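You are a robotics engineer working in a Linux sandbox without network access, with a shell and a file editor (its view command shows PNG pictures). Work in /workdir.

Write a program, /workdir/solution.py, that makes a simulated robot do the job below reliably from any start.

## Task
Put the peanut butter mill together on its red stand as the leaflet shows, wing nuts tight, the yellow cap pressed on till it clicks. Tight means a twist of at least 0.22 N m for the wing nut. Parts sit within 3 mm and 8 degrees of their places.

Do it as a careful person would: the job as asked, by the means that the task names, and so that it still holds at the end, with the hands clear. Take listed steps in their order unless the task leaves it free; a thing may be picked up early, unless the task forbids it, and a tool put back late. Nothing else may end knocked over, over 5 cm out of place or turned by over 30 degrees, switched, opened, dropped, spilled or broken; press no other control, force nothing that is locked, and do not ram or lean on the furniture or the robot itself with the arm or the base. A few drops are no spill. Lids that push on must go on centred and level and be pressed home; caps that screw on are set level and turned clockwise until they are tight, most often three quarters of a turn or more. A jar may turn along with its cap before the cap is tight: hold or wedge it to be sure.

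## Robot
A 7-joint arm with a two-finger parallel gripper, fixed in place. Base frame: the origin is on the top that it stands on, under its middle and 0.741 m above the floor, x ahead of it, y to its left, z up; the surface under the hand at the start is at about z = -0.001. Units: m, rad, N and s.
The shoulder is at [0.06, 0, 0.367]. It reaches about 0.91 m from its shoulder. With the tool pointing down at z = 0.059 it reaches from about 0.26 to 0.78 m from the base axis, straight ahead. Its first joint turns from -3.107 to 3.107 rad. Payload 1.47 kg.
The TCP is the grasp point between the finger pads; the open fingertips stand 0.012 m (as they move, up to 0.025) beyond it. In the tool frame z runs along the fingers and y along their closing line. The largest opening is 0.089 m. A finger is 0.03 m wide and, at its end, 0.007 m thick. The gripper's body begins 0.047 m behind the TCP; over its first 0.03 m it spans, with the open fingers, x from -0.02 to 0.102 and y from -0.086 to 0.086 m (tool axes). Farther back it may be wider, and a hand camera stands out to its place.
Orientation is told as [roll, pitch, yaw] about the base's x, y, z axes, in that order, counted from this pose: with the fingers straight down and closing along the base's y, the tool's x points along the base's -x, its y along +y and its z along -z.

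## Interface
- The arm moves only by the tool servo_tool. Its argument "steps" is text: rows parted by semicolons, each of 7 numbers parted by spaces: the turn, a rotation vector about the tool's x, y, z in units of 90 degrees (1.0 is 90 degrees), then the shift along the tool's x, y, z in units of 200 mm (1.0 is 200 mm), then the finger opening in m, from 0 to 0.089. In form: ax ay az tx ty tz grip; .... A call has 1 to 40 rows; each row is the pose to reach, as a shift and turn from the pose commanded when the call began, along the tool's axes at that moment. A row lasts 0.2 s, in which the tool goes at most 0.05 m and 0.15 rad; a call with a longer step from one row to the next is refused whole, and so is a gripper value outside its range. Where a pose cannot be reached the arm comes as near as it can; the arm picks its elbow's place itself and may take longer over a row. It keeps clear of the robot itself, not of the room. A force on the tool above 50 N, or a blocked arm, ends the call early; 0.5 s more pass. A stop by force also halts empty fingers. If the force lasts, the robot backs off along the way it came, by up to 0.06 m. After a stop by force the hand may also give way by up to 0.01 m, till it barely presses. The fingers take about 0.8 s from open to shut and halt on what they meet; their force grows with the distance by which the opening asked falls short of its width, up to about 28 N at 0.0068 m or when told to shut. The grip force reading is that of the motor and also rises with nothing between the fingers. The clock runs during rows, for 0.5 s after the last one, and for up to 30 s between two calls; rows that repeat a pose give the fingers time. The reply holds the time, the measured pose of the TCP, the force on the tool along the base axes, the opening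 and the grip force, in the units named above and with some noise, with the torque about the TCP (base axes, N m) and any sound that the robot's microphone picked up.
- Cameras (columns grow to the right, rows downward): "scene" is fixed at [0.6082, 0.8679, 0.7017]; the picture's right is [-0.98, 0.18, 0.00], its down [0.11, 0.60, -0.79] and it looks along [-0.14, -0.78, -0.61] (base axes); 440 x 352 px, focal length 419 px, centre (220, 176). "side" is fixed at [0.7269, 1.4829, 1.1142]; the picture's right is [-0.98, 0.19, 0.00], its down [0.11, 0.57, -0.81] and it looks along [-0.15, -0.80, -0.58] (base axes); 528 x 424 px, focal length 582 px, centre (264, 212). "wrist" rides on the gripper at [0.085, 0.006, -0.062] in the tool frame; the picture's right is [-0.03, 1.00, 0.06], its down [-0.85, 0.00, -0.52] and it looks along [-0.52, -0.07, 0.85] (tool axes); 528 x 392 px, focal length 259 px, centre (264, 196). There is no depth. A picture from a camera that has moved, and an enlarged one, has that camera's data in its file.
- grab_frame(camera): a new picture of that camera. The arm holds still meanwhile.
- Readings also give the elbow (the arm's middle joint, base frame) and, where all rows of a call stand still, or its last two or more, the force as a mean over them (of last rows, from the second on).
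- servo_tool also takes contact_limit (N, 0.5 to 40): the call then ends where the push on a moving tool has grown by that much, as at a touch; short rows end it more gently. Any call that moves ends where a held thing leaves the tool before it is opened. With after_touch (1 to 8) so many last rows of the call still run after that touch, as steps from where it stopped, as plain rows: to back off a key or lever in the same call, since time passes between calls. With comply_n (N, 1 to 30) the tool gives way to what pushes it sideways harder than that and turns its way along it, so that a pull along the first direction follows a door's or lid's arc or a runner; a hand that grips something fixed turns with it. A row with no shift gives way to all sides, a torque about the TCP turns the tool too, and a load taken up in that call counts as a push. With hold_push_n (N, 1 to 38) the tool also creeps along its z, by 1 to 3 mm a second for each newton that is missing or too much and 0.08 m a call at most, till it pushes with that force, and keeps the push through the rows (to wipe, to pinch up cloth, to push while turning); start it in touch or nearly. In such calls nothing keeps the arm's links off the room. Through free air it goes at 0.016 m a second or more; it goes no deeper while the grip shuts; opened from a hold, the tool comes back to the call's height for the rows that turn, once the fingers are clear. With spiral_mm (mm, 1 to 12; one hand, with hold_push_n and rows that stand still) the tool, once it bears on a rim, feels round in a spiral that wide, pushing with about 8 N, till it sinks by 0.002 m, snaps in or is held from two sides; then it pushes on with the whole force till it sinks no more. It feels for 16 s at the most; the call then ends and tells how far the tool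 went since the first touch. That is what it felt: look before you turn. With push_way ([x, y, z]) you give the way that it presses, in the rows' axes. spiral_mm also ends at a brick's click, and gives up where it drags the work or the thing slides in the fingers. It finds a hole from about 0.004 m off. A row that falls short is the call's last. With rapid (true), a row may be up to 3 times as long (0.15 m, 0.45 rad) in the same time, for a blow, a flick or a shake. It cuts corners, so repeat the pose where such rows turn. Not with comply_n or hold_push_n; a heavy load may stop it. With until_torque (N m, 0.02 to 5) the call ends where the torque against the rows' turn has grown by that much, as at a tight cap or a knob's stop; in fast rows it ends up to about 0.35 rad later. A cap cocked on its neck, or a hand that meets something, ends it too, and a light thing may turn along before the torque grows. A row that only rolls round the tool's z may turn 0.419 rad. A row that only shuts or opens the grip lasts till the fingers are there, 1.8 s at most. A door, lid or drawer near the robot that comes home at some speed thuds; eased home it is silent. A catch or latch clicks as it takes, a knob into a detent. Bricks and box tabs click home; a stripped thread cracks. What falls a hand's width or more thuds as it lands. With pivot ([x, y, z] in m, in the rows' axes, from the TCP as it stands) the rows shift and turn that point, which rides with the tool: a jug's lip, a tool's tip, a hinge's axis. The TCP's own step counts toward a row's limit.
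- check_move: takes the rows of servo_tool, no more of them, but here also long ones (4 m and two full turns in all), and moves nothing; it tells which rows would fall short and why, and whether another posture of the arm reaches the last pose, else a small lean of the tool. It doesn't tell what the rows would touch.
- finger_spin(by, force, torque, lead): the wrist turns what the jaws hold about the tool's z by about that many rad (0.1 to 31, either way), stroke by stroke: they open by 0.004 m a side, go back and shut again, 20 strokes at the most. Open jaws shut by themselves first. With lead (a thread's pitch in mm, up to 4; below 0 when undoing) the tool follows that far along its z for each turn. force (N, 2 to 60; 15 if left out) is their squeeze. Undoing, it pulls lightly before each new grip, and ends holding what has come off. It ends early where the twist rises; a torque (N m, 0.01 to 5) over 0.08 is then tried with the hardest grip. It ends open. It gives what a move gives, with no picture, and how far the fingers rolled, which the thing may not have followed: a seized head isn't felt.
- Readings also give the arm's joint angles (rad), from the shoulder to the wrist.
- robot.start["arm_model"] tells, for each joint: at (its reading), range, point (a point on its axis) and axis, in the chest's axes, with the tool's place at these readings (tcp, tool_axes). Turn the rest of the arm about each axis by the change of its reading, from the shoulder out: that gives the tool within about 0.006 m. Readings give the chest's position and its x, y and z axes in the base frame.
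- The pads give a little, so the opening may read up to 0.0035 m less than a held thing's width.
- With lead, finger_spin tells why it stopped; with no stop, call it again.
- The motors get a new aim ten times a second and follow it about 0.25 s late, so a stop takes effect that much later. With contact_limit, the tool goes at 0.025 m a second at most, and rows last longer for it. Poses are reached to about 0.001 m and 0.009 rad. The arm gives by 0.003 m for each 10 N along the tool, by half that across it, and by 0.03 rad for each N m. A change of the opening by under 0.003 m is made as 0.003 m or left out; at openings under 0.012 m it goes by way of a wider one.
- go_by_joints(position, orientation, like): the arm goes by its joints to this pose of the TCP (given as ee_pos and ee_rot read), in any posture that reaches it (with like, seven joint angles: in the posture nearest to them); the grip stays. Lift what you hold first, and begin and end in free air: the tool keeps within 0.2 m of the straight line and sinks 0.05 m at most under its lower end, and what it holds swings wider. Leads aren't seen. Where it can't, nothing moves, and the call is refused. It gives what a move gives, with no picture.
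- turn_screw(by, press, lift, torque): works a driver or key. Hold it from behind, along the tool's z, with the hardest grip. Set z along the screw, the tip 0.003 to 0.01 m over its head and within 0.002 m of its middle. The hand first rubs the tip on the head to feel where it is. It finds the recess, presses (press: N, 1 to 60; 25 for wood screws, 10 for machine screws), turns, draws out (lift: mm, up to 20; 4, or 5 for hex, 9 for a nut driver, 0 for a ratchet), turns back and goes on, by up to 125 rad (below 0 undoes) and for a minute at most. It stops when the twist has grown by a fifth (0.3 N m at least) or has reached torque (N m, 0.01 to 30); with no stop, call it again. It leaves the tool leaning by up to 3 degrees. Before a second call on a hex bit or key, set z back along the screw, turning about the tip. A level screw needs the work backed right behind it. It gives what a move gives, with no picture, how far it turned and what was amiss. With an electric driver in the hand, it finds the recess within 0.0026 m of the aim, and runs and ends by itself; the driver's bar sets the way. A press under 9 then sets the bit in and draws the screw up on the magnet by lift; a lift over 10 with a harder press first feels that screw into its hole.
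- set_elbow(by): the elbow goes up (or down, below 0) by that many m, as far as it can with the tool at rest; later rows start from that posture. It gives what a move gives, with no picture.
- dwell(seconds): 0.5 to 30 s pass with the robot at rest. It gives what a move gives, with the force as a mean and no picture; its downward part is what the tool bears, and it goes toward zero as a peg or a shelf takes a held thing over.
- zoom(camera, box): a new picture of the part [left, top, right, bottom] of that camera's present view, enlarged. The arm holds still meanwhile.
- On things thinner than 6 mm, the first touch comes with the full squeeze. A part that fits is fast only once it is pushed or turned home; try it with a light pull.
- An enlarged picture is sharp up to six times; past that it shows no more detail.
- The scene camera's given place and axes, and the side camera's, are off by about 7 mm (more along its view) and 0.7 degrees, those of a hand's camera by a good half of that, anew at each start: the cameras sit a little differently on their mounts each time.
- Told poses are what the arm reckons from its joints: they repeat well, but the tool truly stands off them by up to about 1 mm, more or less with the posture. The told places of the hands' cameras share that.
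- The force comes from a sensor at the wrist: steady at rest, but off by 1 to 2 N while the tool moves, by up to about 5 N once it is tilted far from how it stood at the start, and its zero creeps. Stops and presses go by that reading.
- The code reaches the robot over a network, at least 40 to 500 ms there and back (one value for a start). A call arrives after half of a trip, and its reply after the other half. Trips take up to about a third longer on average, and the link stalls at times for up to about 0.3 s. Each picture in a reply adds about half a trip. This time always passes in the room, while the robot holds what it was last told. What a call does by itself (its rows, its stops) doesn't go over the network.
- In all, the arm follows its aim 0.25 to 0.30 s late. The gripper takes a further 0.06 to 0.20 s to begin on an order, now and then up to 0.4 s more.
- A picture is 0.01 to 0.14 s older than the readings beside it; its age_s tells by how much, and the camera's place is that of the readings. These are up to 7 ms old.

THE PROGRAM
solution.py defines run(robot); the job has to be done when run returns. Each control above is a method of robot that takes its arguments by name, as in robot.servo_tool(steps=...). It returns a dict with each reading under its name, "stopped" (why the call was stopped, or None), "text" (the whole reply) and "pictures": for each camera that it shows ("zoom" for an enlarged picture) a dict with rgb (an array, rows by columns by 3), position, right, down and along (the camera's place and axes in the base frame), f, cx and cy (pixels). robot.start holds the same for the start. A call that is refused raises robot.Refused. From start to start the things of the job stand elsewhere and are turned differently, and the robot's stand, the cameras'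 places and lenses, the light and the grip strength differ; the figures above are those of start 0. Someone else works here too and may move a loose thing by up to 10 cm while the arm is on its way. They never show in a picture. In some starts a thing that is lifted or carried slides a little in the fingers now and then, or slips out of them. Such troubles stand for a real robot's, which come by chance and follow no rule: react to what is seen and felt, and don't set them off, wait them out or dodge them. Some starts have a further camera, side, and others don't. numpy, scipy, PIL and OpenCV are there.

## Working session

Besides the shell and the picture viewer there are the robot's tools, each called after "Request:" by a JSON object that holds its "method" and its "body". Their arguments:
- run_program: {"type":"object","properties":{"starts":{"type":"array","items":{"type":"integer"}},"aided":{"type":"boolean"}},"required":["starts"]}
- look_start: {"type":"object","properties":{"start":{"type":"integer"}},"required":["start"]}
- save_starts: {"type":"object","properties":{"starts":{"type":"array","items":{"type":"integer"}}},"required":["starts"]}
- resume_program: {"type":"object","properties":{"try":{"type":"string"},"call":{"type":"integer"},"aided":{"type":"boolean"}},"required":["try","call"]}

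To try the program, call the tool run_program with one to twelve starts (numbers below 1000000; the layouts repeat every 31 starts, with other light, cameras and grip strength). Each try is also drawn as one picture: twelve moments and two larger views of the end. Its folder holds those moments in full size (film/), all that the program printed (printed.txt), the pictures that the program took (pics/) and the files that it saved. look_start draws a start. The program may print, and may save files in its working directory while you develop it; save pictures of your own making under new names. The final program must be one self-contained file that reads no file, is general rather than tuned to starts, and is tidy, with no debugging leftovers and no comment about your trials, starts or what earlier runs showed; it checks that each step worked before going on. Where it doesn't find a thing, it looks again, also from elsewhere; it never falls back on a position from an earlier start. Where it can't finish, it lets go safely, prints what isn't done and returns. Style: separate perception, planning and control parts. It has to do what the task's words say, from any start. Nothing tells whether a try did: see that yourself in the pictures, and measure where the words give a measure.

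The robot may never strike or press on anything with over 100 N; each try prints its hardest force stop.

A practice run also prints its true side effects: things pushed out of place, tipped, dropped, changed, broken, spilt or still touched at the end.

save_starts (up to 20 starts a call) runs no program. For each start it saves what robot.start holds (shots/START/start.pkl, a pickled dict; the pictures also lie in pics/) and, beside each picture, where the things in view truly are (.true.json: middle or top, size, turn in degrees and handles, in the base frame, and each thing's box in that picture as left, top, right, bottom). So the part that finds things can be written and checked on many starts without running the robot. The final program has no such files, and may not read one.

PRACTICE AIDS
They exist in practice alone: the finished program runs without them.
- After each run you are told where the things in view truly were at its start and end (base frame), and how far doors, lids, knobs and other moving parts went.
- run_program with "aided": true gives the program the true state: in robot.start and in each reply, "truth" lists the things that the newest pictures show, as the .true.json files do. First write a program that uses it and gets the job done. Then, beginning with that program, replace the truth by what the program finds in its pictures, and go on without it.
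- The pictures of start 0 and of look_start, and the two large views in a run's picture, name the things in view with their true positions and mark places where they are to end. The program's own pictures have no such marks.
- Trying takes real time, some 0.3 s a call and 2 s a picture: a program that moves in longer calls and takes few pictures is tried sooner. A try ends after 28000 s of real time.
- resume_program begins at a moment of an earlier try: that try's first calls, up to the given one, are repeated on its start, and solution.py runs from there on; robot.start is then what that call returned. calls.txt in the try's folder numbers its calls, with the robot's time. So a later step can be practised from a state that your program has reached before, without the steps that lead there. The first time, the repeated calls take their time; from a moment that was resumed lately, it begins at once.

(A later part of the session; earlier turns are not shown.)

```bash
cd /workdir && wc -l src/*.py && cat src/10_base.py src/20_shapes.py
```

```text
  330 src/10_base.py
  109 src/20_shapes.py
  227 src/30_view.py
  303 src/35_survey.py
   44 src/37_inhand.py
  205 src/50_plan.py
  256 src/52_grasp.py
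  107 src/60_control.py
   41 src/62_eye.py
  104 src/64_scout.py
  248 src/66_fitter.py
   65 src/70_job.py
 2039 total
"""Assembles the peanut butter mill on its red stand.

Parts of this file, in order: geometry, the shapes of the things, perception,
planning, control, and the job itself.
"""
import itertools
from dataclasses import dataclass, field, replace
from functools import cached_property, lru_cache

import cv2
import numpy as np
from scipy.ndimage import distance_transform_edt
from scipy.optimize import least_squares
from scipy.sparse.csgraph import dijkstra
from scipy.spatial import cKDTree
from scipy.spatial.transform import Rotation

MM = 0.001
X, Y, Z = np.eye(3)
TOOL_DOWN = np.diag([-1.0, 1.0, -1.0])


# =============================================================================
# Geometry
# =============================================================================

def turn(vector):
    """The rotation matrix of a rotation vector."""
    return cv2.Rodrigues(np.asarray(vector, float))[0]


def turn_vector(matrix):
    return Rotation.from_matrix(matrix).as_rotvec()


def norm(vector):
    return np.sqrt(np.einsum("...i,...i", vector, vector))


def unit(vector):
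    return vector / np.maximum(norm(vector), 1e-12)[..., None]


def wrap(angle, period=2 * np.pi):
    return (angle + period / 2) % period - period / 2


def heading(vector):
    return np.arctan2(vector[1], vector[0])


def towards(angle):
    """The level unit vector(s) with that heading."""
    return np.stack([np.cos(angle), np.sin(angle), np.zeros_like(angle)], -1)


def between(a, b):
    """The shortest rotation that takes the unit vector a to b."""
    axis = np.cross(a, b)
    return turn(unit(axis) * np.arctan2(norm(axis), a @ b))


def leaning(yaw, lean=0.0):
    """Tool axes with a level closing line and the camera's side towards yaw.

    The fingers point down, and by the lean towards the camera's side.
    """
    return turn(Z * (yaw + np.pi)) @ turn(Y * lean) @ TOOL_DOWN


def circle(count, period=2 * np.pi):
    return np.arange(count) * period / count


@dataclass(frozen=True, eq=False)
class Pose:
    p: np.ndarray = field(default_factory=lambda: np.zeros(3))
    R: np.ndarray = field(default_factory=lambda: np.eye(3))

    def __matmul__(self, other):
        return Pose(self.p + self.R @ other.p, self.R @ other.R)

    def inverse(self):
        return Pose(-self.R.T @ self.p, self.R.T)

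    def apply(self, points):
        return points @ self.R.T + self.p

    def local(self, points):
        return (points - self.p) @ self.R

    def shifted(self, shift):
        return Pose(self.p + shift, self.R)

    def turned(self, vector, about=None):
        about = self.p if about is None else about
        rotation = turn(vector)
        return Pose(about + rotation @ (self.p - about), rotation @ self.R)

    def blend(self, other, share):
        return Pose(self.p + share * (other.p - self.p),
                    self.R @ turn(share * turn_vector(self.R.T @ other.R)))

    def apart(self, other):
        """Distance and angle to another pose."""
        return norm(other.p - self.p), norm(turn_vector(self.R.T @ other.R))

    @property
    def yaw(self):
        return heading(self.R[:, 0])

    @property
    def tilt(self):
        return np.arccos(np.clip(self.R[2, 2], -1, 1))


@dataclass
class Solid:
    """A convex piece of a shape, or a convex hole in it."""
    normals: np.ndarray
    offsets: np.ndarray
    creases: np.ndarray
    tangents: np.ndarray
    skin: np.ndarray
    hole: bool = False
    lathe: tuple = None

    def __post_init__(self):
        self.middle = (self.skin.min(0) + self.skin.max(0)) / 2
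        self.radius = norm(self.skin - self.middle).max() + 1 * MM

    def depth(self, points):
        return (self.offsets[:, None] - self.normals @ points.T).min(0)

    def span(self, starts, rays):
        """Where each ray enters and leaves, as shares of its length."""
        slack = 0.05 * MM if self.hole else -0.05 * MM
        rate = self.normals @ rays.T + 1e-14
        share = ((self.offsets + slack)[:, None] - self.normals @ starts.T) / rate
        entering = rate < 0
        return np.where(entering, share, -np.inf).max(0), np.where(entering, np.inf, share).min(0)


def passing(thing, directions, eye):
    """Which of the lines of sight pass through the ball round a solid or a body."""
    away = thing.middle - eye
    return away @ away - (directions @ away) ** 2 < thing.radius ** 2


def spaced(length, step, least=1):
    """Evenly spread shares between 0 and 1, about a step apart on that length."""
    count = max(least, int(round(length / step)))
    return (np.arange(count) + 0.5) / count


def cone(r0, z0, z1, r1=None, at=(0, 0), hole=False, sharp=(True, True), step=1.5):
    """A cylinder or a cut cone about z (mm); sharp tells which of its rims are edges."""
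    r1 = r0 if r1 is None else r1
    middle, slope = np.array([*at, 0.0]), (r1 - r0) / (z1 - z0)
    sides = 48 if max(r0, r1) > 20 else 24
    fit = 1.0 if hole else np.cos(np.pi / sides)
    normals = towards(np.arange(sides) * 2 * np.pi / sides) - slope * fit * Z
    offsets = normals @ middle + fit * (r0 - slope * z0)
    creases, tangents, skin = [np.zeros((0, 3))], [np.zeros((0, 3))], []
    for radius, z, is_edge in zip((r0, r1), (z0, z1), sharp):
        if is_edge:
            out = towards(2 * np.pi * spaced(2 * np.pi * radius, step, 24))
            creases.append(middle + radius * out + z * Z)
            tangents.append(np.cross(Z, out))
    outline = np.array([(0, z0), (r0, z0), (r1, z1), (0, z1)], float)
    for a, b in zip(outline, outline[1:]):
        for radius, z in np.linspace(a, b, int(norm(b - a) / 4) + 2):
            skin.append(middle + z * Z
                        + radius * towards(2 * np.pi * spaced(2 * np.pi * radius, 4)))
    length = norm(normals)
    return Solid(np.vstack([normals / length[:, None], Z, -Z]),
                 np.r_[offsets / length, z1, -z0] * MM, np.vstack(creases) * MM,
                 np.vstack(tangents), np.vstack(skin) * MM, hole,
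                 None if hole else (middle * MM, r0 * MM, slope, z0 * MM, z1 * MM, step * MM))


def prism(corners, z0, z1, frame=Pose(), hole=False, sharp=True, step=1.5):
    """A convex polygon (mm, anticlockwise) drawn out along the z of its frame (mm)."""
    corners = np.c_[np.array(corners, float), np.zeros(len(corners))]
    sides = np.roll(corners, -1, 0) - corners
    normals = np.vstack([unit(np.cross(sides, Z)), Z, -Z])
    offsets = np.r_[(normals[:-2] * corners).sum(1), z1, -z0]
    lines = [(c + z * Z, s) for c, s in zip(corners, sides) for z in (z0, z1)]
    lines += [(c + z0 * Z, (z1 - z0) * Z) for c in corners if z1 - z0 > 5]
    creases = [a + spaced(norm(s), step)[:, None] * s for a, s in lines]
    tangents = [np.tile(unit(s), (len(c), 1)) for c, (_, s) in zip(creases, lines)]
    gap = max(4.0, step)
    skin = creases + [c + z * Z + np.linspace(0, 1, int(norm(s) / gap) + 2)[:, None] * s
                      for c, s in zip(corners, sides)
                      for z in np.linspace(z0, z1, int((z1 - z0) / gap) + 2)]
    low, high = corners.min(0), corners.max(0)
    face = np.array(list(itertools.product(np.arange(low[0], high[0], gap),
                                           np.arange(low[1], high[1], gap), (z0, z1))))
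    skin.append(face[(face @ normals[:-2].T < offsets[:-2]).all(1)])
    normals = normals @ frame.R.T
    shown = slice(None if sharp else 0)
    return Solid(normals, (offsets + normals @ frame.p) * MM,
                 frame.apply(np.vstack(creases))[shown] * MM,
                 np.vstack(tangents)[shown] @ frame.R.T, frame.apply(np.vstack(skin)) * MM, hole)


def box(x0, x1, y0, y1, z0, z1, **options):
    return prism([(x0, y0), (x1, y0), (x1, y1), (x0, y1)], z0, z1, **options)


def hexagon(flats, z0, z1, **options):
    """A hexagonal prism with that width across its flats, two of them facing along x."""
    corners = towards((np.arange(6) + 0.5) * np.pi / 3)[:, :2] * flats / np.sqrt(3)
    return prism(corners, z0, z1, **options)


class Shape:
    """A union of convex solids, less its holes."""

    def __init__(self, *solids):
        self.pieces = [s for s in solids if not s.hole]
        self.holes = [s for s in solids if s.hole]
        creases = np.vstack([s.creases for s in solids])
        real = self.on_surface(creases)
        self.creases = creases[real]
        self.tangents = np.vstack([s.tangents for s in solids])[real]
        skin = np.vstack([s.skin for s in solids])
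        backed = np.maximum(self.depth(skin + 0.5 * MM * Z), self.depth(skin - 0.5 * MM * Z)) > -0.3 * MM
        skin = skin[self.on_surface(skin) & backed]
        self.low, self.high = skin.min(0), skin.max(0)
        self.skin = skin[np.unique(np.round(skin / (2 * MM)), axis=0, return_index=True)[1]]
        self.middle = (self.low + self.high) / 2
        self.radius = norm(skin - self.middle).max()

    def depth(self, points):
        """How far inside the points lie; below 0 outside."""
        depth = np.max([s.depth(points) for s in self.pieces], 0)
        for hole in self.holes:
            depth = np.minimum(depth, -hole.depth(points))
        return depth

    def on_surface(self, points):
        return np.abs(self.depth(points)) < 0.2 * MM

    def edges(self, eye):
        """Points and tangents of the creases and of the outline as seen from the eye."""
        points, tangents = [np.zeros((0, 3))], [np.zeros((0, 3))]
        for middle, r0, slope, z0, z1, step in (s.lathe for s in self.pieces if s.lathe):
            away = eye - middle
            cosine = (r0 + slope * (away[2] - z0)) / max(norm(away[:2]), 1e-9)
            if abs(cosine) > 0.97:
                continue
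            for side in (-1, 1):
                out = towards(heading(away) + side * np.arccos(cosine))
                line = (slope * out + Z) * (z1 - z0)
                shares = spaced(norm(line), step)[:, None]
                points.append(middle + r0 * out + z0 * Z + shares * line)
                tangents.append(np.tile(unit(line), (len(shares), 1)))
        points, tangents = np.vstack(points), np.vstack(tangents)
        real = self.on_surface(points)
        return np.vstack([self.creases, points[real]]), np.vstack([self.tangents, tangents[real]])

    def hides(self, points, eye):
        """Which of the points this shape hides from the eye."""
        rays = eye - points
        first, directions = 0.3 * MM / norm(rays), unit(rays)
        hidden = np.zeros(len(points), bool)
        for piece in self.pieces:
            near = np.flatnonzero(passing(piece, directions, eye) & ~hidden)
            if not len(near):
                continue
            enter, leave = piece.span(points[near], rays[near])
            enter, leave = np.maximum(enter, first[near]), np.minimum(leave, 1.0)
            near, enter, leave = (values[enter < leave] for values in (near, enter, leave))
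            gaps = [hole.span(points[near], rays[near]) for hole in self.holes
                    if len(near) and norm(hole.middle - piece.middle) < hole.radius + piece.radius]
            for start, end in gaps * min(len(gaps), 3):
                enter = np.where((start <= enter) & (enter < end), end, enter)
            hidden[near] = enter < leave
        return hidden


@dataclass(frozen=True, eq=False)
class Body:
    """A shape of some size at some pose."""
    shape: Shape
    pose: Pose
    scale: float = 1.0

    def at(self, pose):
        return replace(self, pose=pose)

    def point(self, *mm):
        return self.pose.apply(np.array(mm) * MM * self.scale)

    @cached_property
    def middle(self):
        return self.pose.apply(self.shape.middle * self.scale)

    @property
    def radius(self):
        return self.shape.radius * self.scale

    @cached_property
    def skin(self):
        return self.pose.apply(self.shape.skin * self.scale)

    def overlaps(self, other):
        if norm(self.middle - other.middle) > self.radius + other.radius:
            return False
        return any((b.shape.depth(b.pose.local(a.skin[::3]) / b.scale) > 2 * MM).sum() > 3
                   for a, b in ((self, other), (other, self))) or norm(self.middle - other.middle) < 8 * MM

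    def edges(self, eye):
        points, tangents = self.shape.edges(self.pose.local(eye) / self.scale)
        return self.pose.apply(points * self.scale), tangents @ self.pose.R.T

    def may_hide(self, other, eye):
        sight, away = other.middle - eye, self.middle - eye
        return norm(away - np.clip(away @ sight / (sight @ sight), 0, 1) * sight) < self.radius + other.radius

    def hides(self, points, eye):
        near = passing(self, unit(points - eye), eye)
        hidden = np.zeros(len(points), bool)
        if near.any():
            hidden[near] = self.shape.hides(self.pose.local(points[near]) / self.scale,
                                            self.pose.local(eye) / self.scale)
        return hidden


# =============================================================================
# The shapes of the things (mm, at full size; z up from each one's foot)
# =============================================================================

STUD_X, BOWL_FLOOR = 72.3, 66.0
ON_EDGE = Pose(R=turn(X * np.pi / 2))
SIDEWAYS = Pose(R=np.column_stack([Y, Z, X]))


def stand_shape():
    solids = [box(-83, 83, -60.5, 60.5, 0, 10, step=4), cone(32, 10, 59, 25, sharp=(0, 0), step=30),
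              cone(57, 59, 96, sharp=(0, 1)), cone(52, 66, 96, hole=True),
              cone(10.4, 65, 66, 11.4, hole=True), cone(10.4, 35, 67, hole=True, sharp=(0, 0)),
              box(-14.5, 14.5, -59, -42, 66, 99, hole=True, sharp=False),
              prism([(-86, 49), (-53, 60), (-54, 65.5), (-87, 53)], -15, 15, SIDEWAYS, sharp=False)]
    for side in (-1, 1):
        stud = (side * STUD_X, 0)
        solids += [box(*sorted((side * 54, side * 84.3)), -11, 11, 68, 80, step=4),
                   cone(4, 80, 135, at=stud, sharp=(0, 0)), cone(4, 135, 136, 3, at=stud, sharp=(0, 1)),
                   prism([(-86, 50), (-54, 61), (-58, 78.5), (-90.5, 67.5)],
                         *sorted((side * 14.5, side * 18)), SIDEWAYS, step=3)]
        solids += [cone(6, 10, 15, at=(side * 68.3, y), sharp=(0, 0), step=9) for y in (-45.6, 45.6)]
    return Shape(*solids)


def nut_shape():
    wing = np.array([(7.5, 2), (12.3, 3.8), (18.6, 12.6), (18.6, 20.3), (14.3, 21.6), (7.5, 9.6)])
    return Shape(cone(8.5, 0, 10.8, step=1), prism(wing, -2, 2, ON_EDGE, step=1),
                 prism(wing[::-1] * [-1, 1], -2, 2, ON_EDGE, step=1), cone(4.4, 0, 10.8, hole=True))


def upper_shape():
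    solids = [cone(46, 0, 8.9), cone(26, 8.9, 25.4), cone(21.85, 0, 25.4, hole=True)]
    for side in (-1, 1):
        eye = (side * STUD_X, 0)
        solids += [box(*sorted((side * 44, side * 66)), -8.5, 8.5, 0.3, 8.4),
                   cone(11.9, 0, 8.9, at=eye), cone(4.55, -1, 8.9, at=eye, hole=True)]
    return Shape(*solids)


def bore(radius, top):
    """A round hole with a bevel at its top."""
    return cone(radius, -1, top + 1, hole=True), cone(radius, top - 1, top, radius + 1.05, hole=True)


def hex_bore(top):
    return hexagon(12.7, -1, top, hole=True, step=0.8)


@dataclass(frozen=True, eq=False)
class Kind:
    """A kind of loose thing.

    It looks the same after a turn by period about its axis (0 if round). It may rest
    with any of the tilts (degrees about its x), the usual one first. Its lightness and
    warmth, as colour() gives them, lie within the given bounds.
    """
    name: str
    shape: Shape
    period: float
    tilts: tuple
    count: int = 1
    lightness: tuple = (-9, 9)
    warmth: tuple = (-9, 9)

    def resting(self, place, rotation, scale):
        """This thing with its middle over a place on a level surface."""
        body = Body(self.shape, Pose(R=rotation), scale)
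        return body.at(body.pose.shifted(place - np.r_[body.middle[:2], body.skin[:, 2].min()]))


STAND = stand_shape()
LEAFLET = Shape(prism([(-95, 0), (96, 0), (53, 265.5)], -210, 210, SIDEWAYS, step=8))
WALL = Shape(box(-1000, 1000, 110, 130, 0, 1000, step=30))
CAMERA_POST = np.array([-90, 165, 0]) * MM
ROBOT_BASE = Shape(box(-138, 137, -130, 218, 64, 100, step=6), cone(120, -10, 64, step=30),
                   cone(66, 100, 112, at=(60, 0), step=30), cone(55, 112, 300, at=(60, 0), step=30))

HEX = np.pi / 3
BUSH = Kind("brass bush", Shape(cone(10, 0, 21.7), cone(16, 21.7, 30.7), *bore(6.2, 30.7)),
            0, (0, 74.5, 180), warmth=(0.3, 9))
RING = Kind("white ring", Shape(cone(16, 0, 8), *bore(6.55, 8)), 0, (0, 90),
            lightness=(-0.2, 9), warmth=(-9, 0.35))
SPINDLE = Kind("spindle", Shape(cone(5.9, 0, 36), cone(11.7, 36, 41), hexagon(12, 41, 144.2, step=2.5),
                                cone(4.85, 144.2, 158.8, sharp=(0, 1)), cone(4.85, 158.8, 160.4, 3, sharp=(0, 1))),
               HEX, (93,))
BLOCK = Kind("spindle block", Shape(box(-37.5, 37.5, -37.5, 37.5, 0, 41, step=3)), np.pi / 2, (0,))
PLATE = Kind("toothed plate", Shape(cone(42, 0, 8.7), cone(14, 8.7, 21.2), hex_bore(21.2)), HEX, (0, 180))
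WORM = Kind("feed worm", Shape(cone(10.5, 0, 66, sharp=(0, 1)), cone(16.5, 4, 38, sharp=(0, 0), step=40),
                               hex_bore(66)), HEX, (0, 93))
SPACER = Kind("black spacer", Shape(cone(9, 0, 17.9), *bore(4.5, 17.9)), 0, (0, 90), 2,
              lightness=(-9, -0.3), warmth=(-0.05, 9))
UPPER = Kind("upper plate", upper_shape(), np.pi, (0, 180))
SPRING = Kind("blue spring", Shape(cone(6.5, 0, 2, 7.95, sharp=(0, 0), step=9), cone(7.95, 2, 14.4),
                                   cone(4.9, -1, 14.4, hole=True)), 0, (0, 90), 2, warmth=(-9, -0.1))
NUT = Kind("wing nut", nut_shape(), np.pi, (90, 0), 2, warmth=(-0.1, 0.6))
HOPPER = Kind("hopper", Shape(cone(21.3, 0, 11), cone(26.5, 11, 14.1), cone(21.3, 14, 16, sharp=(0, 0)),
                              cone(21.3, 16, 47, 50, sharp=(0, 0)), cone(50, 47, 59),
                              cone(18.3, -1, 17, hole=True, sharp=(0, 0)), cone(18.3, 16.3, 47.5, 47.5, hole=True),
                              cone(47.5, 47.5, 59, hole=True, sharp=(0, 1))), 0, (0, 58.6, 180))
CRANK = Kind("crank", Shape(cone(12.5, 0, 20), hex_bore(20), box(9, 110, -7.3, 7.3, 0, 7, step=2.5),
                            cone(11, 7, 53, 12.3, at=(103, 0), sharp=(0, 1), step=2.5),
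                            cone(12.3, 53, 60, 5, at=(103, 0), sharp=(0, 0), step=9)), 2 * np.pi, (0, 90, -90))
CAP = Kind("yellow cap", Shape(cone(11.45, 0, 13), cone(11.45, 13, 16, 8.5, sharp=(0, 1)),
                               cone(5, 0, 12.5, hole=True)),
           0, (0, 90, 180), lightness=(-0.2, 9), warmth=(0.3, 9))
KINDS = (UPPER, HOPPER, PLATE, BLOCK, SPINDLE, CRANK, WORM, BUSH, RING, NUT, CAP, SPACER, SPRING)
```

```bash
cd /workdir && cat src/30_view.py
```

```text
# =============================================================================
# Perception: pictures, and fitting shapes to their edges
# =============================================================================

TONES = np.log(np.arange(256, dtype=np.float32) + 40)


class View:
    """A picture with the pose of its camera, and the hand as it stood then."""

    def __init__(self, picture, correction=Pose(), hand=None):
        axes = np.column_stack([picture[k] for k in ("right", "down", "along")])
        self.told = Pose(np.array(picture["position"], float), turn(turn_vector(axes)))
        self.pose = self.told @ correction
        self.rgb = np.ascontiguousarray(picture["rgb"])
        self.f = float(picture["f"])
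        self.centre = np.array([picture["cx"], picture["cy"]]) - 0.5
        self.size = np.array(self.rgb.shape[1::-1])
        self.hand = hand

    def project(self, points):
        local = self.pose.local(points)
        return local[..., :2] / np.maximum(local[..., 2:], 1e-4) * self.f + self.centre

    def rays(self, pixels):
        flat = (np.asarray(pixels, float) - self.centre) / self.f
        return np.concatenate([flat, np.ones_like(flat[..., :1])], -1) @ self.pose.R.T

    def on_level(self, pixels, z):
        rays = self.rays(pixels)
        return self.pose.p + rays * (z - self.pose.p[2]) / np.minimum(rays[..., 2:], -1e-3)

    def shows(self, pixels, margin=2):
        return ((pixels >= margin) & (pixels <= self.size - 1 - margin)).all(-1)

    def open_pixels(self, bodies=()):
        """A mask of the pixels that the hand and these bodies leave free."""
        mask = np.ones(self.size[::-1], np.uint8)
        for body in (self.hand, *bodies):
            for piece in body.shape.pieces:
                points = body.pose.apply(piece.skin * body.scale)
                points = points[self.pose.local(points)[:, 2] > 0.015]
                if len(points):
                    hull = cv2.convexHull(self.project(points).astype(np.int32))
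                    cv2.fillConvexPoly(mask, hull, 0)
                    cv2.polylines(mask, [hull], True, 0, int(5 * MM / self.pixel_size(points.mean(0))) + 2)
        return mask

    def pixel_size(self, point):
        return max(self.pose.local(point)[2], 0.02) / self.f

    @lru_cache(maxsize=16)
    def smooth(self, sigma):
        """The blurred picture, with its dark tones spread out."""
        return cv2.GaussianBlur(cv2.LUT(self.rgb, TONES), (0, 0), sigma)

    @lru_cache(maxsize=28)
    def grain(self, sigma):
        """Per pixel the doubled angle of its edge, as a vector up to 1 long for a clear edge."""
        gx, gy = (cv2.Sobel(self.smooth(sigma), cv2.CV_32F, *d, scale=0.125) for d in ((1, 0), (0, 1)))
        xx, yy, xy = (cv2.transform(product, np.ones((1, 3))) for product in (gx * gx, gy * gy, gx * gy))
        floor = 5 * float(np.median((xx + yy)[::3, ::3])) + 1e-6
        return cv2.merge([part / (xx + yy + floor) for part in (xx - yy, 2 * xy)]), floor


def sample(image, pixels):
    """The image's values at these pixels."""
    flat = pixels.reshape(-1, 2).astype(np.float32)
    grid = np.resize(flat, (len(flat) // 1024 + 1, 1024, 2))
    values = cv2.remap(image, grid, None, cv2.INTER_LINEAR, borderMode=cv2.BORDER_REPLICATE)
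    return values.reshape(-1, *image.shape[2:])[:len(flat)].reshape(pixels.shape[:-1] + image.shape[2:])


@dataclass
class Outline:
    """The edge points of a body that a view shows; share is what others leave of them."""
    points: np.ndarray
    pixels: np.ndarray
    normals: np.ndarray
    weights: np.ndarray
    share: float

    def doubled(self):
        nx, ny = self.normals.T
        return np.c_[nx * nx - ny * ny, 2 * nx * ny]


def outline(body, view, others=()):
    eye = view.pose.p
    points, tangents = body.edges(eye)
    weights = norm(np.cross(tangents, unit(points - eye)))
    own = ~body.hides(points, eye) & (weights > 0.15)
    points, tangents, weights = points[own], tangents[own], weights[own]
    pixels = view.project(points)
    seen = view.shows(pixels)
    for other in (*others, view.hand):
        if other is not None and seen.any() and other.may_hide(body, eye):
            seen[seen] = ~other.hides(points[seen], eye)
    along = unit(view.project(points + tangents * 0.1 * MM) - pixels)[seen]
    return Outline(points[seen], pixels[seen], along[:, ::-1] * [1, -1], weights[seen],
                   weights[seen].sum() / max(weights.sum(), 1e-9))


def support(body, views, others=(), sigma=1.0):
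    """How well the pictures' edges bear out the body (up to 1), and how much of it is in view."""
    total = weight = share = 0.0
    for view in views:
        line = outline(body, view, others)
        share += line.share / len(views)
        if len(line.points):
            steps = np.array([-1.0, 0.0, 1.0])[:, None, None] * line.normals
            agreement = (sample(view.grain(sigma)[0], line.pixels + steps) * line.doubled()).sum(-1)
            total += agreement.max(0) @ line.weights
            weight += line.weights.sum()
    return total / (weight + 3), share


def colour(body, views, others=()):
    """The body's lightness against its surroundings, and its warmth (red over blue)."""
    found = []
    for view in views:
        points = body.skin
        seen = view.shows(view.project(points))
        for other in (body, view.hand, *others):
            seen &= ~other.hides(points, view.pose.p)
        if seen.sum() > 5:
            around = body.middle + 2 * body.radius * towards(circle(24))
            own, ground = (np.median(sample(view.smooth(0.5), view.project(p)), 0)
                           for p in (0.85 * points[seen] + 0.15 * body.middle, around))
            found.append((own[:2].mean() - ground[:2].mean(), own[0] - own[2]))
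    return np.mean(found, 0) if found else np.zeros(2)


def edge_offsets(view, line, reach):
    """For each outline point: how far off (pixels) the nearest clear edge is, and how clear."""
    sigma = 0.8 if reach < 5 else 1.5
    steps = np.arange(-np.ceil(reach) - 1.5, np.ceil(reach) + 1.75, 0.5)
    across = line.pixels[:, None] + steps[None, :, None] * line.normals[:, None]
    along = (line.normals[:, ::-1] * [1, -1])[:, None]
    tones = sum(sample(view.smooth(sigma), across + k * along) for k in (-1.5, 0, 1.5)) / 3
    slope = norm(tones[:, 2:] - tones[:, :-2])
    before, here, after = slope[:, :-2], slope[:, 1:-1], slope[:, 2:]
    clear = here ** 2 / (here ** 2 + view.grain(sigma)[1])
    merit = np.where((here >= before) & (here >= after),
                     clear * here ** 0.3 * np.exp(-(steps[2:-2] / reach) ** 2), 0)
    pick = np.arange(len(merit)), merit.argmax(1)
    bend = np.maximum(2 * here[pick] - before[pick] - after[pick], 1e-9)
    offsets = steps[2:-2][pick[1]] + np.clip(0.25 * (after[pick] - before[pick]) / bend, -0.5, 0.5)
    return offsets, np.where(merit[pick] > 0, clear[pick], 0)


FREEDOMS = ("x", "y", "z", "roll", "pitch", "yaw", "scale")


def refine(body, views, others=(), reach=2 * MM, axes=np.eye(3), **spreads):
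    """Fits a body to the edges near its outline.

    The keywords name what may change (FREEDOMS, along and about the given axes) and
    by how much it is expected to.
    """
    free = [FREEDOMS.index(name) for name in spreads]
    prior = 1 / np.array(list(spreads.values())) ** 2
    moved = np.zeros(len(free))
    for narrowing in (1, 1, 0.6, 0.4, 0.2, 0, 0):
        matrix, vector, middle = np.diag(prior), -prior * moved, body.middle
        for view in views:
            line = outline(body, view, others)
            if len(line.points) < 5:
                continue
            pixels = np.clip(narrowing * reach / view.pixel_size(middle), 1.5, 25)
            offsets, clear = edge_offsets(view, line, pixels)
            local = view.pose.local(line.points)
            inward = -(line.normals * local[:, :2]).sum(1) / local[:, 2]
            pull = np.c_[line.normals, inward] @ view.pose.R.T * (view.f / local[:, 2:])
            lever = line.points - middle
            rates = np.c_[pull @ axes, np.cross(lever, pull) @ axes, (lever * pull).sum(1)][:, free]
            weights = 0.3 * line.weights * clear / (1 + (offsets / (0.4 * pixels)) ** 2)
            matrix = matrix + rates.T @ (weights[:, None] * rates)
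            vector = vector + rates.T @ (weights * offsets)
        step = np.zeros(7)
        step[free] = np.linalg.solve(matrix, vector)
        moved += step[free]
        pose = body.pose.turned(axes @ step[3:6], middle)
        pose = pose.shifted(axes @ step[:3] + step[6] * (pose.p - middle))
        body = Body(body.shape, pose, body.scale * (1 + step[6]))
    return body


def scan(bodies, views, reach, grain, others=(), plane=(X, Y), keep=1):
    """Slides each body over a plane and gives the best-fitting (score, body) pairs.

    The grain is the coarseness of the search, as a length.
    """
    steps = np.arange(-reach, reach + grain / 4, grain / 2)
    shifts = (steps[:, None, None] * plane[0] + steps[None, :, None] * plane[1]).reshape(-1, 3)
    shifts = shifts[norm(shifts) <= reach]
    middle, layers = bodies[0].middle, []
    for view in views:
        wanted = 0.6 * grain / view.pixel_size(middle)
        sigma = min((1.0, 1.5, 2.2, 3.3, 5.0), key=lambda s: abs(np.log(s / wanted)))
        stride = max(1, int(sigma))
        half = int(1.3 * reach / view.pixel_size(middle) / stride) + 2
        padded = np.pad(view.grain(sigma)[0][::stride, ::stride], ((half,) * 2, (half,) * 2, (0, 0)))
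        layers.append((view, stride, half, padded))
    found = []
    for body in bodies:
        total, weight = np.zeros(len(shifts)), 3.0
        for view, stride, half, padded in layers:
            line = outline(body, view, others)
            if len(line.points) < 5:
                continue
            cells = np.round(line.pixels / stride).astype(int)
            cells = np.minimum(cells, (view.size - 1) // stride)
            (u0, v0), (u1, v1) = cells.min(0), cells.max(0) + 1
            pattern = np.zeros((v1 - v0, u1 - u0, 2), np.float32)
            np.add.at(pattern, (cells[:, 1] - v0, cells[:, 0] - u0),
                      line.doubled() * line.weights[:, None])
            scores = cv2.matchTemplate(padded[v0:v1 + 2 * half, u0:u1 + 2 * half], pattern,
                                       cv2.TM_CCORR)
            anchor = line.points.mean(0)
            total += sample(scores, (view.project(anchor + shifts) - view.project(anchor)) / stride + half)
            weight += line.weights.sum()
        best = total.argmax()
        found.append((total[best] / weight, body.at(body.pose.shifted(shifts[best]))))
    return sorted(found, key=lambda pair: -pair[0])[:keep]
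```

```bash
cd /workdir && cat src/35_survey.py src/37_inhand.py
```

```text
# =============================================================================
# Perception: the survey of the table
# =============================================================================

class Chart:
    """A square grid on a level plane."""

    def __init__(self, middle, half, cell):
        self.corner, self.cell, self.count = middle - half * (X + Y), cell, int(2 * half / cell)

    def points(self, cells):
        return self.corner + np.asarray(cells, float) @ [X, Y] * self.cell

    def cells(self, points):
        return (points - self.corner)[..., :2] / self.cell

    def draw(self, view, image):
        """An image of that view as it falls on the plane."""
        lens = np.array([[view.f, 0, view.centre[0]], [0, view.f, view.centre[1]], Z])
        plane = np.column_stack([X * self.cell, Y * self.cell, self.corner - view.pose.p])
        return cv2.warpPerspective(image, lens @ view.pose.R.T @ plane, (self.count,) * 2,
                                   flags=cv2.INTER_LINEAR | cv2.WARP_INVERSE_MAP)

    def peaks(self, image, apart, least):
        """The places of the image's peaks, highest first."""
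        image = image.astype(np.float32)
        while image.max() > least:
            cell = cv2.minMaxLoc(image)[3]
            yield self.points(cell)
            cv2.circle(image, cell, int(apart / self.cell), least - 1, -1)


def find_stand(views, near):
    """The stand, from the reddest places that the views show, or None."""
    chart = Chart(near * [1, 1, 0] + 0.07 * Z, 0.6, 5 * MM)
    red = seen = 0
    for view in views:
        mask = chart.draw(view, view.open_pixels())
        red, seen = red + mask * (chart.draw(view, view.smooth(2.2)) @ [1, -1, 0]), seen + mask
    red = cv2.blur(red / np.maximum(seen, 1), (19, 19))
    for place in itertools.islice(chart.peaks(red, 0.08, 0.1), 4):
        guesses = [Body(STAND, Pose(place - 0.075 * Z, turn(Z * yaw)), 0.96) for yaw in circle(30)]
        fits = [refine(body, views, reach=8 * MM, x=0.02, y=0.02, z=0.003, yaw=0.2, scale=0.03)
                for _, body in scan(guesses, views, 0.05, 6 * MM, keep=4)]
        score, stand = max(((support(fit, views)[0], fit) for fit in fits), key=lambda pair: pair[0])
        if score > 0.35:
            return stand
    return None


def grain_matches(views, chart):
    """Pairs of views, with the pixels at which both show the same spots of the table's grain."""
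    grid = np.array(list(itertools.product(range(20, chart.count - 20, 32), repeat=2)), np.float32)
    maps = []
    for view in views:
        tones = chart.draw(view, view.smooth(0.5).mean(2))
        detail = tones - cv2.GaussianBlur(tones, (0, 0), 4)
        detail /= np.sqrt(cv2.GaussianBlur(detail ** 2, (0, 0), 4)) + 1e-3
        free = sample(cv2.erode(chart.draw(view, view.open_pixels()), np.ones((35, 35))), grid) > 0
        maps.append((view, np.clip(128 + 40 * detail, 0, 255).astype(np.uint8), free))
    for (a, map_a, free_a), (b, map_b, free_b) in itertools.combinations(maps, 2):
        cells = grid[free_a & free_b]
        if len(cells) < 10:
            continue
        moved, found, error = cv2.calcOpticalFlowPyrLK(map_a, map_b, cells, None, winSize=(31, 31), maxLevel=2)
        good = (found.ravel() > 0) & (error.ravel() < 22)
        if good.sum() >= 5:
            yield a, a.project(chart.points(cells[good])), b, b.project(chart.points(moved[good]))


def calibrate(views, middle, table_z=None):
    """The camera's offset from its told pose, and the table's height, at which the views agree."""
    def adopt(numbers):
        correction = Pose(numbers[:3], turn(numbers[3:6]))
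        for view in views:
            view.pose = view.told @ correction
        return correction, numbers[6] if table_z is None else table_z

    def misfit(numbers):
        z = adopt(numbers)[1]
        gaps = [(a.on_level(in_a, z) - b.on_level(in_b, z))[:, :2].ravel() for a, in_a, b, in_b in matches]
        return np.concatenate([*gaps, 0.03 * numbers]) / MM

    numbers = np.zeros(7)
    for cell, tolerance in ((4 * MM, 2.0), (2.5 * MM, 0.6), (1.5 * MM, 0.3), (1.5 * MM, 0.3)):
        matches = list(grain_matches(views, Chart(np.r_[middle[:2], adopt(numbers)[1]], 0.45, cell)))
        numbers = least_squares(misfit, numbers, loss="cauchy", f_scale=tolerance, x_scale=MM).x
    return adopt(numbers)


def find_leaflet(views, stand):
    """The leaflet, which stands behind the stand and faces it, or None."""
    best = 0.4, None
    for x, y in itertools.product((0, -0.12, 0.12, -0.24, 0.24), (0.34, 0.46)):
        place = stand.pose.apply(x * X + y * Y)
        guesses = [Body(LEAFLET, Pose(place, turn(Z * (stand.pose.yaw + yaw))), scale)
                   for yaw in np.arange(-0.2, 0.21, 0.05) for scale in (0.94, 1.0, 1.06)]
        for _, guess in scan(guesses, views, 0.09, 12 * MM, keep=3):
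            fit = refine(guess, views, reach=0.02, x=0.05, y=0.05, yaw=0.2, scale=0.1)
            best = max(best, (support(fit, views)[0], fit), key=lambda pair: pair[0])
        if best[0] > 0.75:
            break
    return best[1]


def middle_value(layers):
    """The median of the layers where they are not NaN, and 0 where all are."""
    layers = np.sort(layers, 0)
    count = np.isfinite(layers).sum(0, keepdims=True)
    pair = [np.take_along_axis(layers, np.maximum(count - k, 0) // 2, 0)[0] for k in (0, 1)]
    return np.nan_to_num(sum(pair) / 2)


def find_table_edge(views, stand, fixed):
    """The corners of the wooden top round the stand."""
    chart = Chart(stand.pose.p, 0.8, 5 * MM)
    warmth = middle_value([np.where(chart.draw(view, view.open_pixels(fixed)),
                                    chart.draw(view, view.smooth(1.5)) @ [1, 0, -1], np.nan) for view in views])
    near = slice(chart.count // 2 - 40, chart.count // 2 + 40)
    wood = np.uint8(warmth > 0.65 * np.percentile(warmth[near, near], 60))
    labels = cv2.connectedComponents(cv2.morphologyEx(wood, cv2.MORPH_OPEN, np.ones((13, 13))))[1]
    top = labels == np.bincount(labels[near, near].ravel())[1:].argmax() + 1
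    return chart.points(cv2.boxPoints(cv2.minAreaRect(cv2.findNonZero(np.uint8(top)))))


class TableMap:
    """The table's colours, scaled so that bare wood varies by about 1, where no known body covers it."""

    def __init__(self, views, chart, corners, known):
        top = np.zeros((chart.count,) * 2, np.uint8)
        cv2.fillConvexPoly(top, np.int32(chart.cells(corners)), 1)
        layers = [np.full((*top.shape, 3), np.nan, np.float32)]
        for view in views:
            mask = cv2.erode(top & chart.draw(view, view.open_pixels(known)), None) > 0
            if mask.sum() > 500:
                tones = chart.draw(view, view.smooth(0.5))
                layers.append(np.where(mask[..., None], tones - np.median(tones[mask], 0), np.nan))
        self.chart, self.seen = chart, np.isfinite(layers).any(0)[..., 0]
        colours = middle_value(layers)[tuple(distance_transform_edt(~self.seen, return_indices=True)[1])]
        wood = (colours - cv2.blur(colours, (21, 21)))[self.seen][::3]
        for _ in range(6):
            spread = wood.T @ wood / (len(wood) + 1) + 0.01 ** 2 * np.eye(3) + 0.04 ** 2
            whiten = np.linalg.cholesky(np.linalg.inv(spread))
            wood = wood[norm(wood @ whiten) < 3]
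        self.colours = np.uint8(np.clip(128 + 4 * colours @ whiten, 0, 255))

    def spots(self, radius):
        """Places where a patch of about that radius stands out, the clearest first."""
        cells = radius / self.chart.cell
        around = cv2.medianBlur(self.colours, int(2 * cells) * 2 + 1)
        contrast = np.minimum(norm(np.float32(self.colours) - around) / 4, 6) * self.seen
        return self.chart.peaks(cv2.GaussianBlur(contrast, (0, 0), 0.3 * cells), 1.1 * radius, 1.6)


def clearest(views, place, others, count=4):
    """The views that show a place from nearest, one for each camera position."""
    ring = place + 0.01 * Z + 0.015 * towards(circle(6))
    chosen = []
    for view in sorted(views, key=lambda v: (round(norm(v.pose.p - place), 2), norm(v.project(place) - v.size / 2))):
        if len(chosen) < count and all(norm(view.pose.p - v.pose.p) > 0.02 for v in chosen):
            seen = view.shows(view.project(ring), 10)
            for body in (view.hand, *others):
                seen = seen & ~body.hides(ring, view.pose.p) if seen.any() else seen
            if seen.sum() >= 4:
                chosen.append(view)
    return chosen


def likeness(kind, body, views, others):
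    """How much the pictures look like that kind of thing in the body's place (up to 1)."""
    score, share = support(body, views, others)
    seen = colour(body, views, others)
    off = np.abs(seen - np.clip(seen, *np.transpose([kind.lightness, kind.warmth]))).sum()
    return score * min(1.0, share / 0.35) - min(0.4, 2 * off)


def best_fit(kind, guesses, views, others, reach, grain):
    """The likeness and the body of the best guess, once slid over the table and refined."""
    rolling = {"pitch": 0.1} if kind.period and abs(guesses[0].pose.tilt - np.pi / 2) < 0.1 else {}
    fits = [refine(guess, views, others, 1.5 * grain, turn(Z * guess.pose.yaw), x=0.01, y=0.01, yaw=0.3, **rolling)
            for _, guess in scan(guesses, views, reach, grain, others, keep=2)]
    return max(((likeness(kind, fit, views, others), fit) for fit in fits), key=lambda pair: pair[0])


SEEN, SURE = 0.5, 0.72


@dataclass(eq=False)
class Part:
    """A loose thing; its body is None while its place is not known."""
    kind: Kind
    body: Body = None
    fitted: bool = False
    lost_at: list = field(default_factory=list)


class Scene:
    """What is known of the table and of the things on it."""

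    def __init__(self, stand, leaflet, views):
        self.stand, self.scale, self.table_z = stand, stand.scale, stand.pose.p[2]
        self.fixed = [stand, leaflet, Body(ROBOT_BASE, Pose())]
        self.wall = Body(WALL, leaflet.pose)
        self.corners = find_table_edge(views, stand, self.fixed)
        self.parts = [Part(kind) for kind in KINDS for _ in range(kind.count)]

    def bodies(self, *but):
        return self.fixed + [part.body for part in self.parts if part.body and part not in but]

    def of_kind(self, kind):
        return [part for part in self.parts if part.kind is kind]

    def missing(self, *kinds):
        return [part for part in self.parts if part.kind in kinds and not part.body]

    def match(self, kind, tilt, place, views, reach):
        radius = kind.shape.radius
        grain = np.clip(0.08 * radius, 1.5 * MM, 5 * MM)
        period = kind.period if tilt % 180 == 0 else 2 * np.pi
        count = 3 if period == HEX else max(1, int(np.ceil(period * radius / grain / 2.5)))
        guesses = [kind.resting(place, turn(Z * yaw) @ turn(X * np.radians(tilt)), self.scale)
                   for yaw in circle(count, period)]
        return best_fit(kind, guesses, views, self.bodies(), reach, grain)

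    def identify(self, coarse, fine, middle, half, fallen):
        """Looks for the missing parts in a square of the table; if fallen, on any of their faces."""
        chart = Chart(np.r_[middle[:2], self.table_z], half, 2 * MM)
        for kinds, radius, reach, tries in (((UPPER, HOPPER, PLATE, BLOCK), 0.045, 0.04, 6),
                                            ((CRANK, SPINDLE), 0.022, 0.075, 12),
                                            ((WORM, BUSH, RING, NUT, CAP, SPACER, SPRING), 0.013, 0.018, 14)):
            self.spot_spindle(fine)
            parts, finds = self.missing(*kinds), []
            if not parts:
                continue
            spots = TableMap(coarse, chart, self.corners, self.bodies()).spots(radius)
            for place in itertools.islice(spots, tries + 2 * len(parts)):
                views = clearest(fine, place, self.bodies())
                if not views or not self.missing(*kinds) or self.is_taken(place):
                    continue
                here = [(*self.match(kind, tilt, place, views, reach), kind) for kind in kinds
                        if self.missing(kind) for tilt in kind.tilts[:None if fallen else 1]]
                self.assign(here, SURE)
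                finds += here
            self.assign(finds, SEEN)

    def is_taken(self, place):
        return any(norm((part.body.skin - place)[:, :2]).min() < 6 * MM for part in self.parts
                   if part.body and not part.fitted)

    def assign(self, finds, least):
        for score, body, kind in sorted(finds, key=lambda find: -find[0]):
            for part in self.missing(kind)[:1]:
                doubted = any(norm(place - body.middle) < 0.012 for place in part.lost_at)
                if score > (SURE if doubted else least) and not any(body.overlaps(b) for b in self.bodies()):
                    part.body = body

    def spot_spindle(self, views):
        """Looks for the missing spindle in its block."""
        block = self.of_kind(BLOCK)[0].body
        for part in self.missing(SPINDLE) if block else ():
            views = clearest(views, block.point(0, 0, 90), self.fixed)
            guesses = [Body(SPINDLE.shape, Pose(block.point(0, 0, 5), turn(Z * yaw)), self.scale)
                       for yaw in circle(4, HEX)]
            if views:
                score, body = best_fit(SPINDLE, guesses, views, self.bodies(), 3 * MM, 1.5 * MM)
                part.body = body if score > 0.4 else None

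    def forget(self, part):
        if part.body:
            part.lost_at.append(part.body.middle)
        part.body = None

    def refit(self, part, view):
        """Corrects a loose part's place from a close picture; forgets it if it is not there."""
        yaws = circle(8, HEX) - HEX / 2 if part.kind.period == HEX and part.body.pose.tilt < 0.1 else [0]
        yaws = (0, -0.35, 0.35) if part.kind is NUT else yaws
        guesses = [part.body.at(part.body.pose @ Pose(R=turn(Z * yaw))) for yaw in yaws]
        score, body = best_fit(part.kind, guesses, [view], self.bodies(part), 7 * MM, 1 * MM)
        if score > 0.4:
            part.body = body
        else:
            self.forget(part)
        return part.body is not None

    def review(self, views):
        """Forgets the loose parts that the views show to be gone."""
        for part in self.parts:
            near = part.body and not part.fitted and clearest(views, part.body.middle, self.bodies(part))
            if near and support(part.body, near, self.bodies(part))[1] > 0.5:
                if best_fit(part.kind, [part.body], near, self.bodies(part), 3 * MM, 1.5 * MM)[0] < 0.35:
                    self.forget(part)

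    def spot_seated(self, part, seat, views):
        """Looks for a part about its seat; it counts as fitted if it is there."""
        yaws = circle(12, np.pi) if part.kind is NUT else [0]
        guesses = [seat.at(seat.pose.turned(Z * yaw)) for yaw in yaws]
        score, body = best_fit(part.kind, guesses, views, self.bodies(part), 6 * MM, 1 * MM)
        part.body = body if score > 0.4 else seat
        part.fitted = score > 0.4 and norm(body.pose.p - seat.pose.p) < 2.5 * MM
        if score <= 0.4:
            self.forget(part)


# =============================================================================
# Perception: the part in the hand, and its place on the mill
# =============================================================================

def level_axes(tool):
    """Towards the camera's side, along the closing line, and up."""
    across = unit(tool.R[:, 1] * [1, 1, 0])
    return np.column_stack([np.cross(across, Z), across, Z])


def locate_held(body, view, others):
    """Where the picture shows a held part that should be as the body is, or None.

    The part may have stayed as it was, slid between the pads, or swung about the closing line.
    """
    axes, pads = level_axes(view.hand.pose), view.hand.pose.apply(0.02 * Z)

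    def settle(guess, pitch):
        for _ in range(3):
            guess = refine(guess, [view], others, 1 * MM, axes, x=5 * MM, y=1 * MM, z=5 * MM, pitch=pitch, yaw=0.1)
        return support(guess, [view], others)[0], guess

    def best_of(angles, pitch):
        guesses = [body.at(body.pose.turned(axes[:, 1] * angle, pads)) for angle in angles]
        guesses = [guess for _, guess in scan(guesses, [view], 0.012, 0.8 * MM, others, axes.T[::2], keep=2)]
        return max((settle(guess, pitch) for guess in (fit, *guesses)), key=lambda pair: pair[0])

    fit = refine(body, [view], others, 1.5 * MM, axes, x=1 * MM, y=1 * MM, yaw=0.1)
    score = support(fit, [view], others)[0]
    slid_score, slid = best_of([0], 0.001)
    if slid_score > score + 0.03 or slid_score > score and abs(slid.middle[2] - fit.middle[2]) > 2 * MM:
        score, fit = slid_score, slid
    swung_score, swung = best_of(np.linspace(-0.3, 0.3, 13) if score > 0.5 else np.linspace(-0.9, 0.9, 31), 0.1)
    if swung_score > score + 0.06:
        score, fit = swung_score, swung
    return fit if score > 0.4 else None


def locate_host(host, view, others):
    """By how much the picture shows the stand or the spindle to be off its known place."""
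    fit = refine(host, [view], others, 1.5 * MM, x=1 * MM, y=1 * MM)
    return (fit.pose.p - host.pose.p) * (support(fit, [view], others)[0] > 0.5)
```

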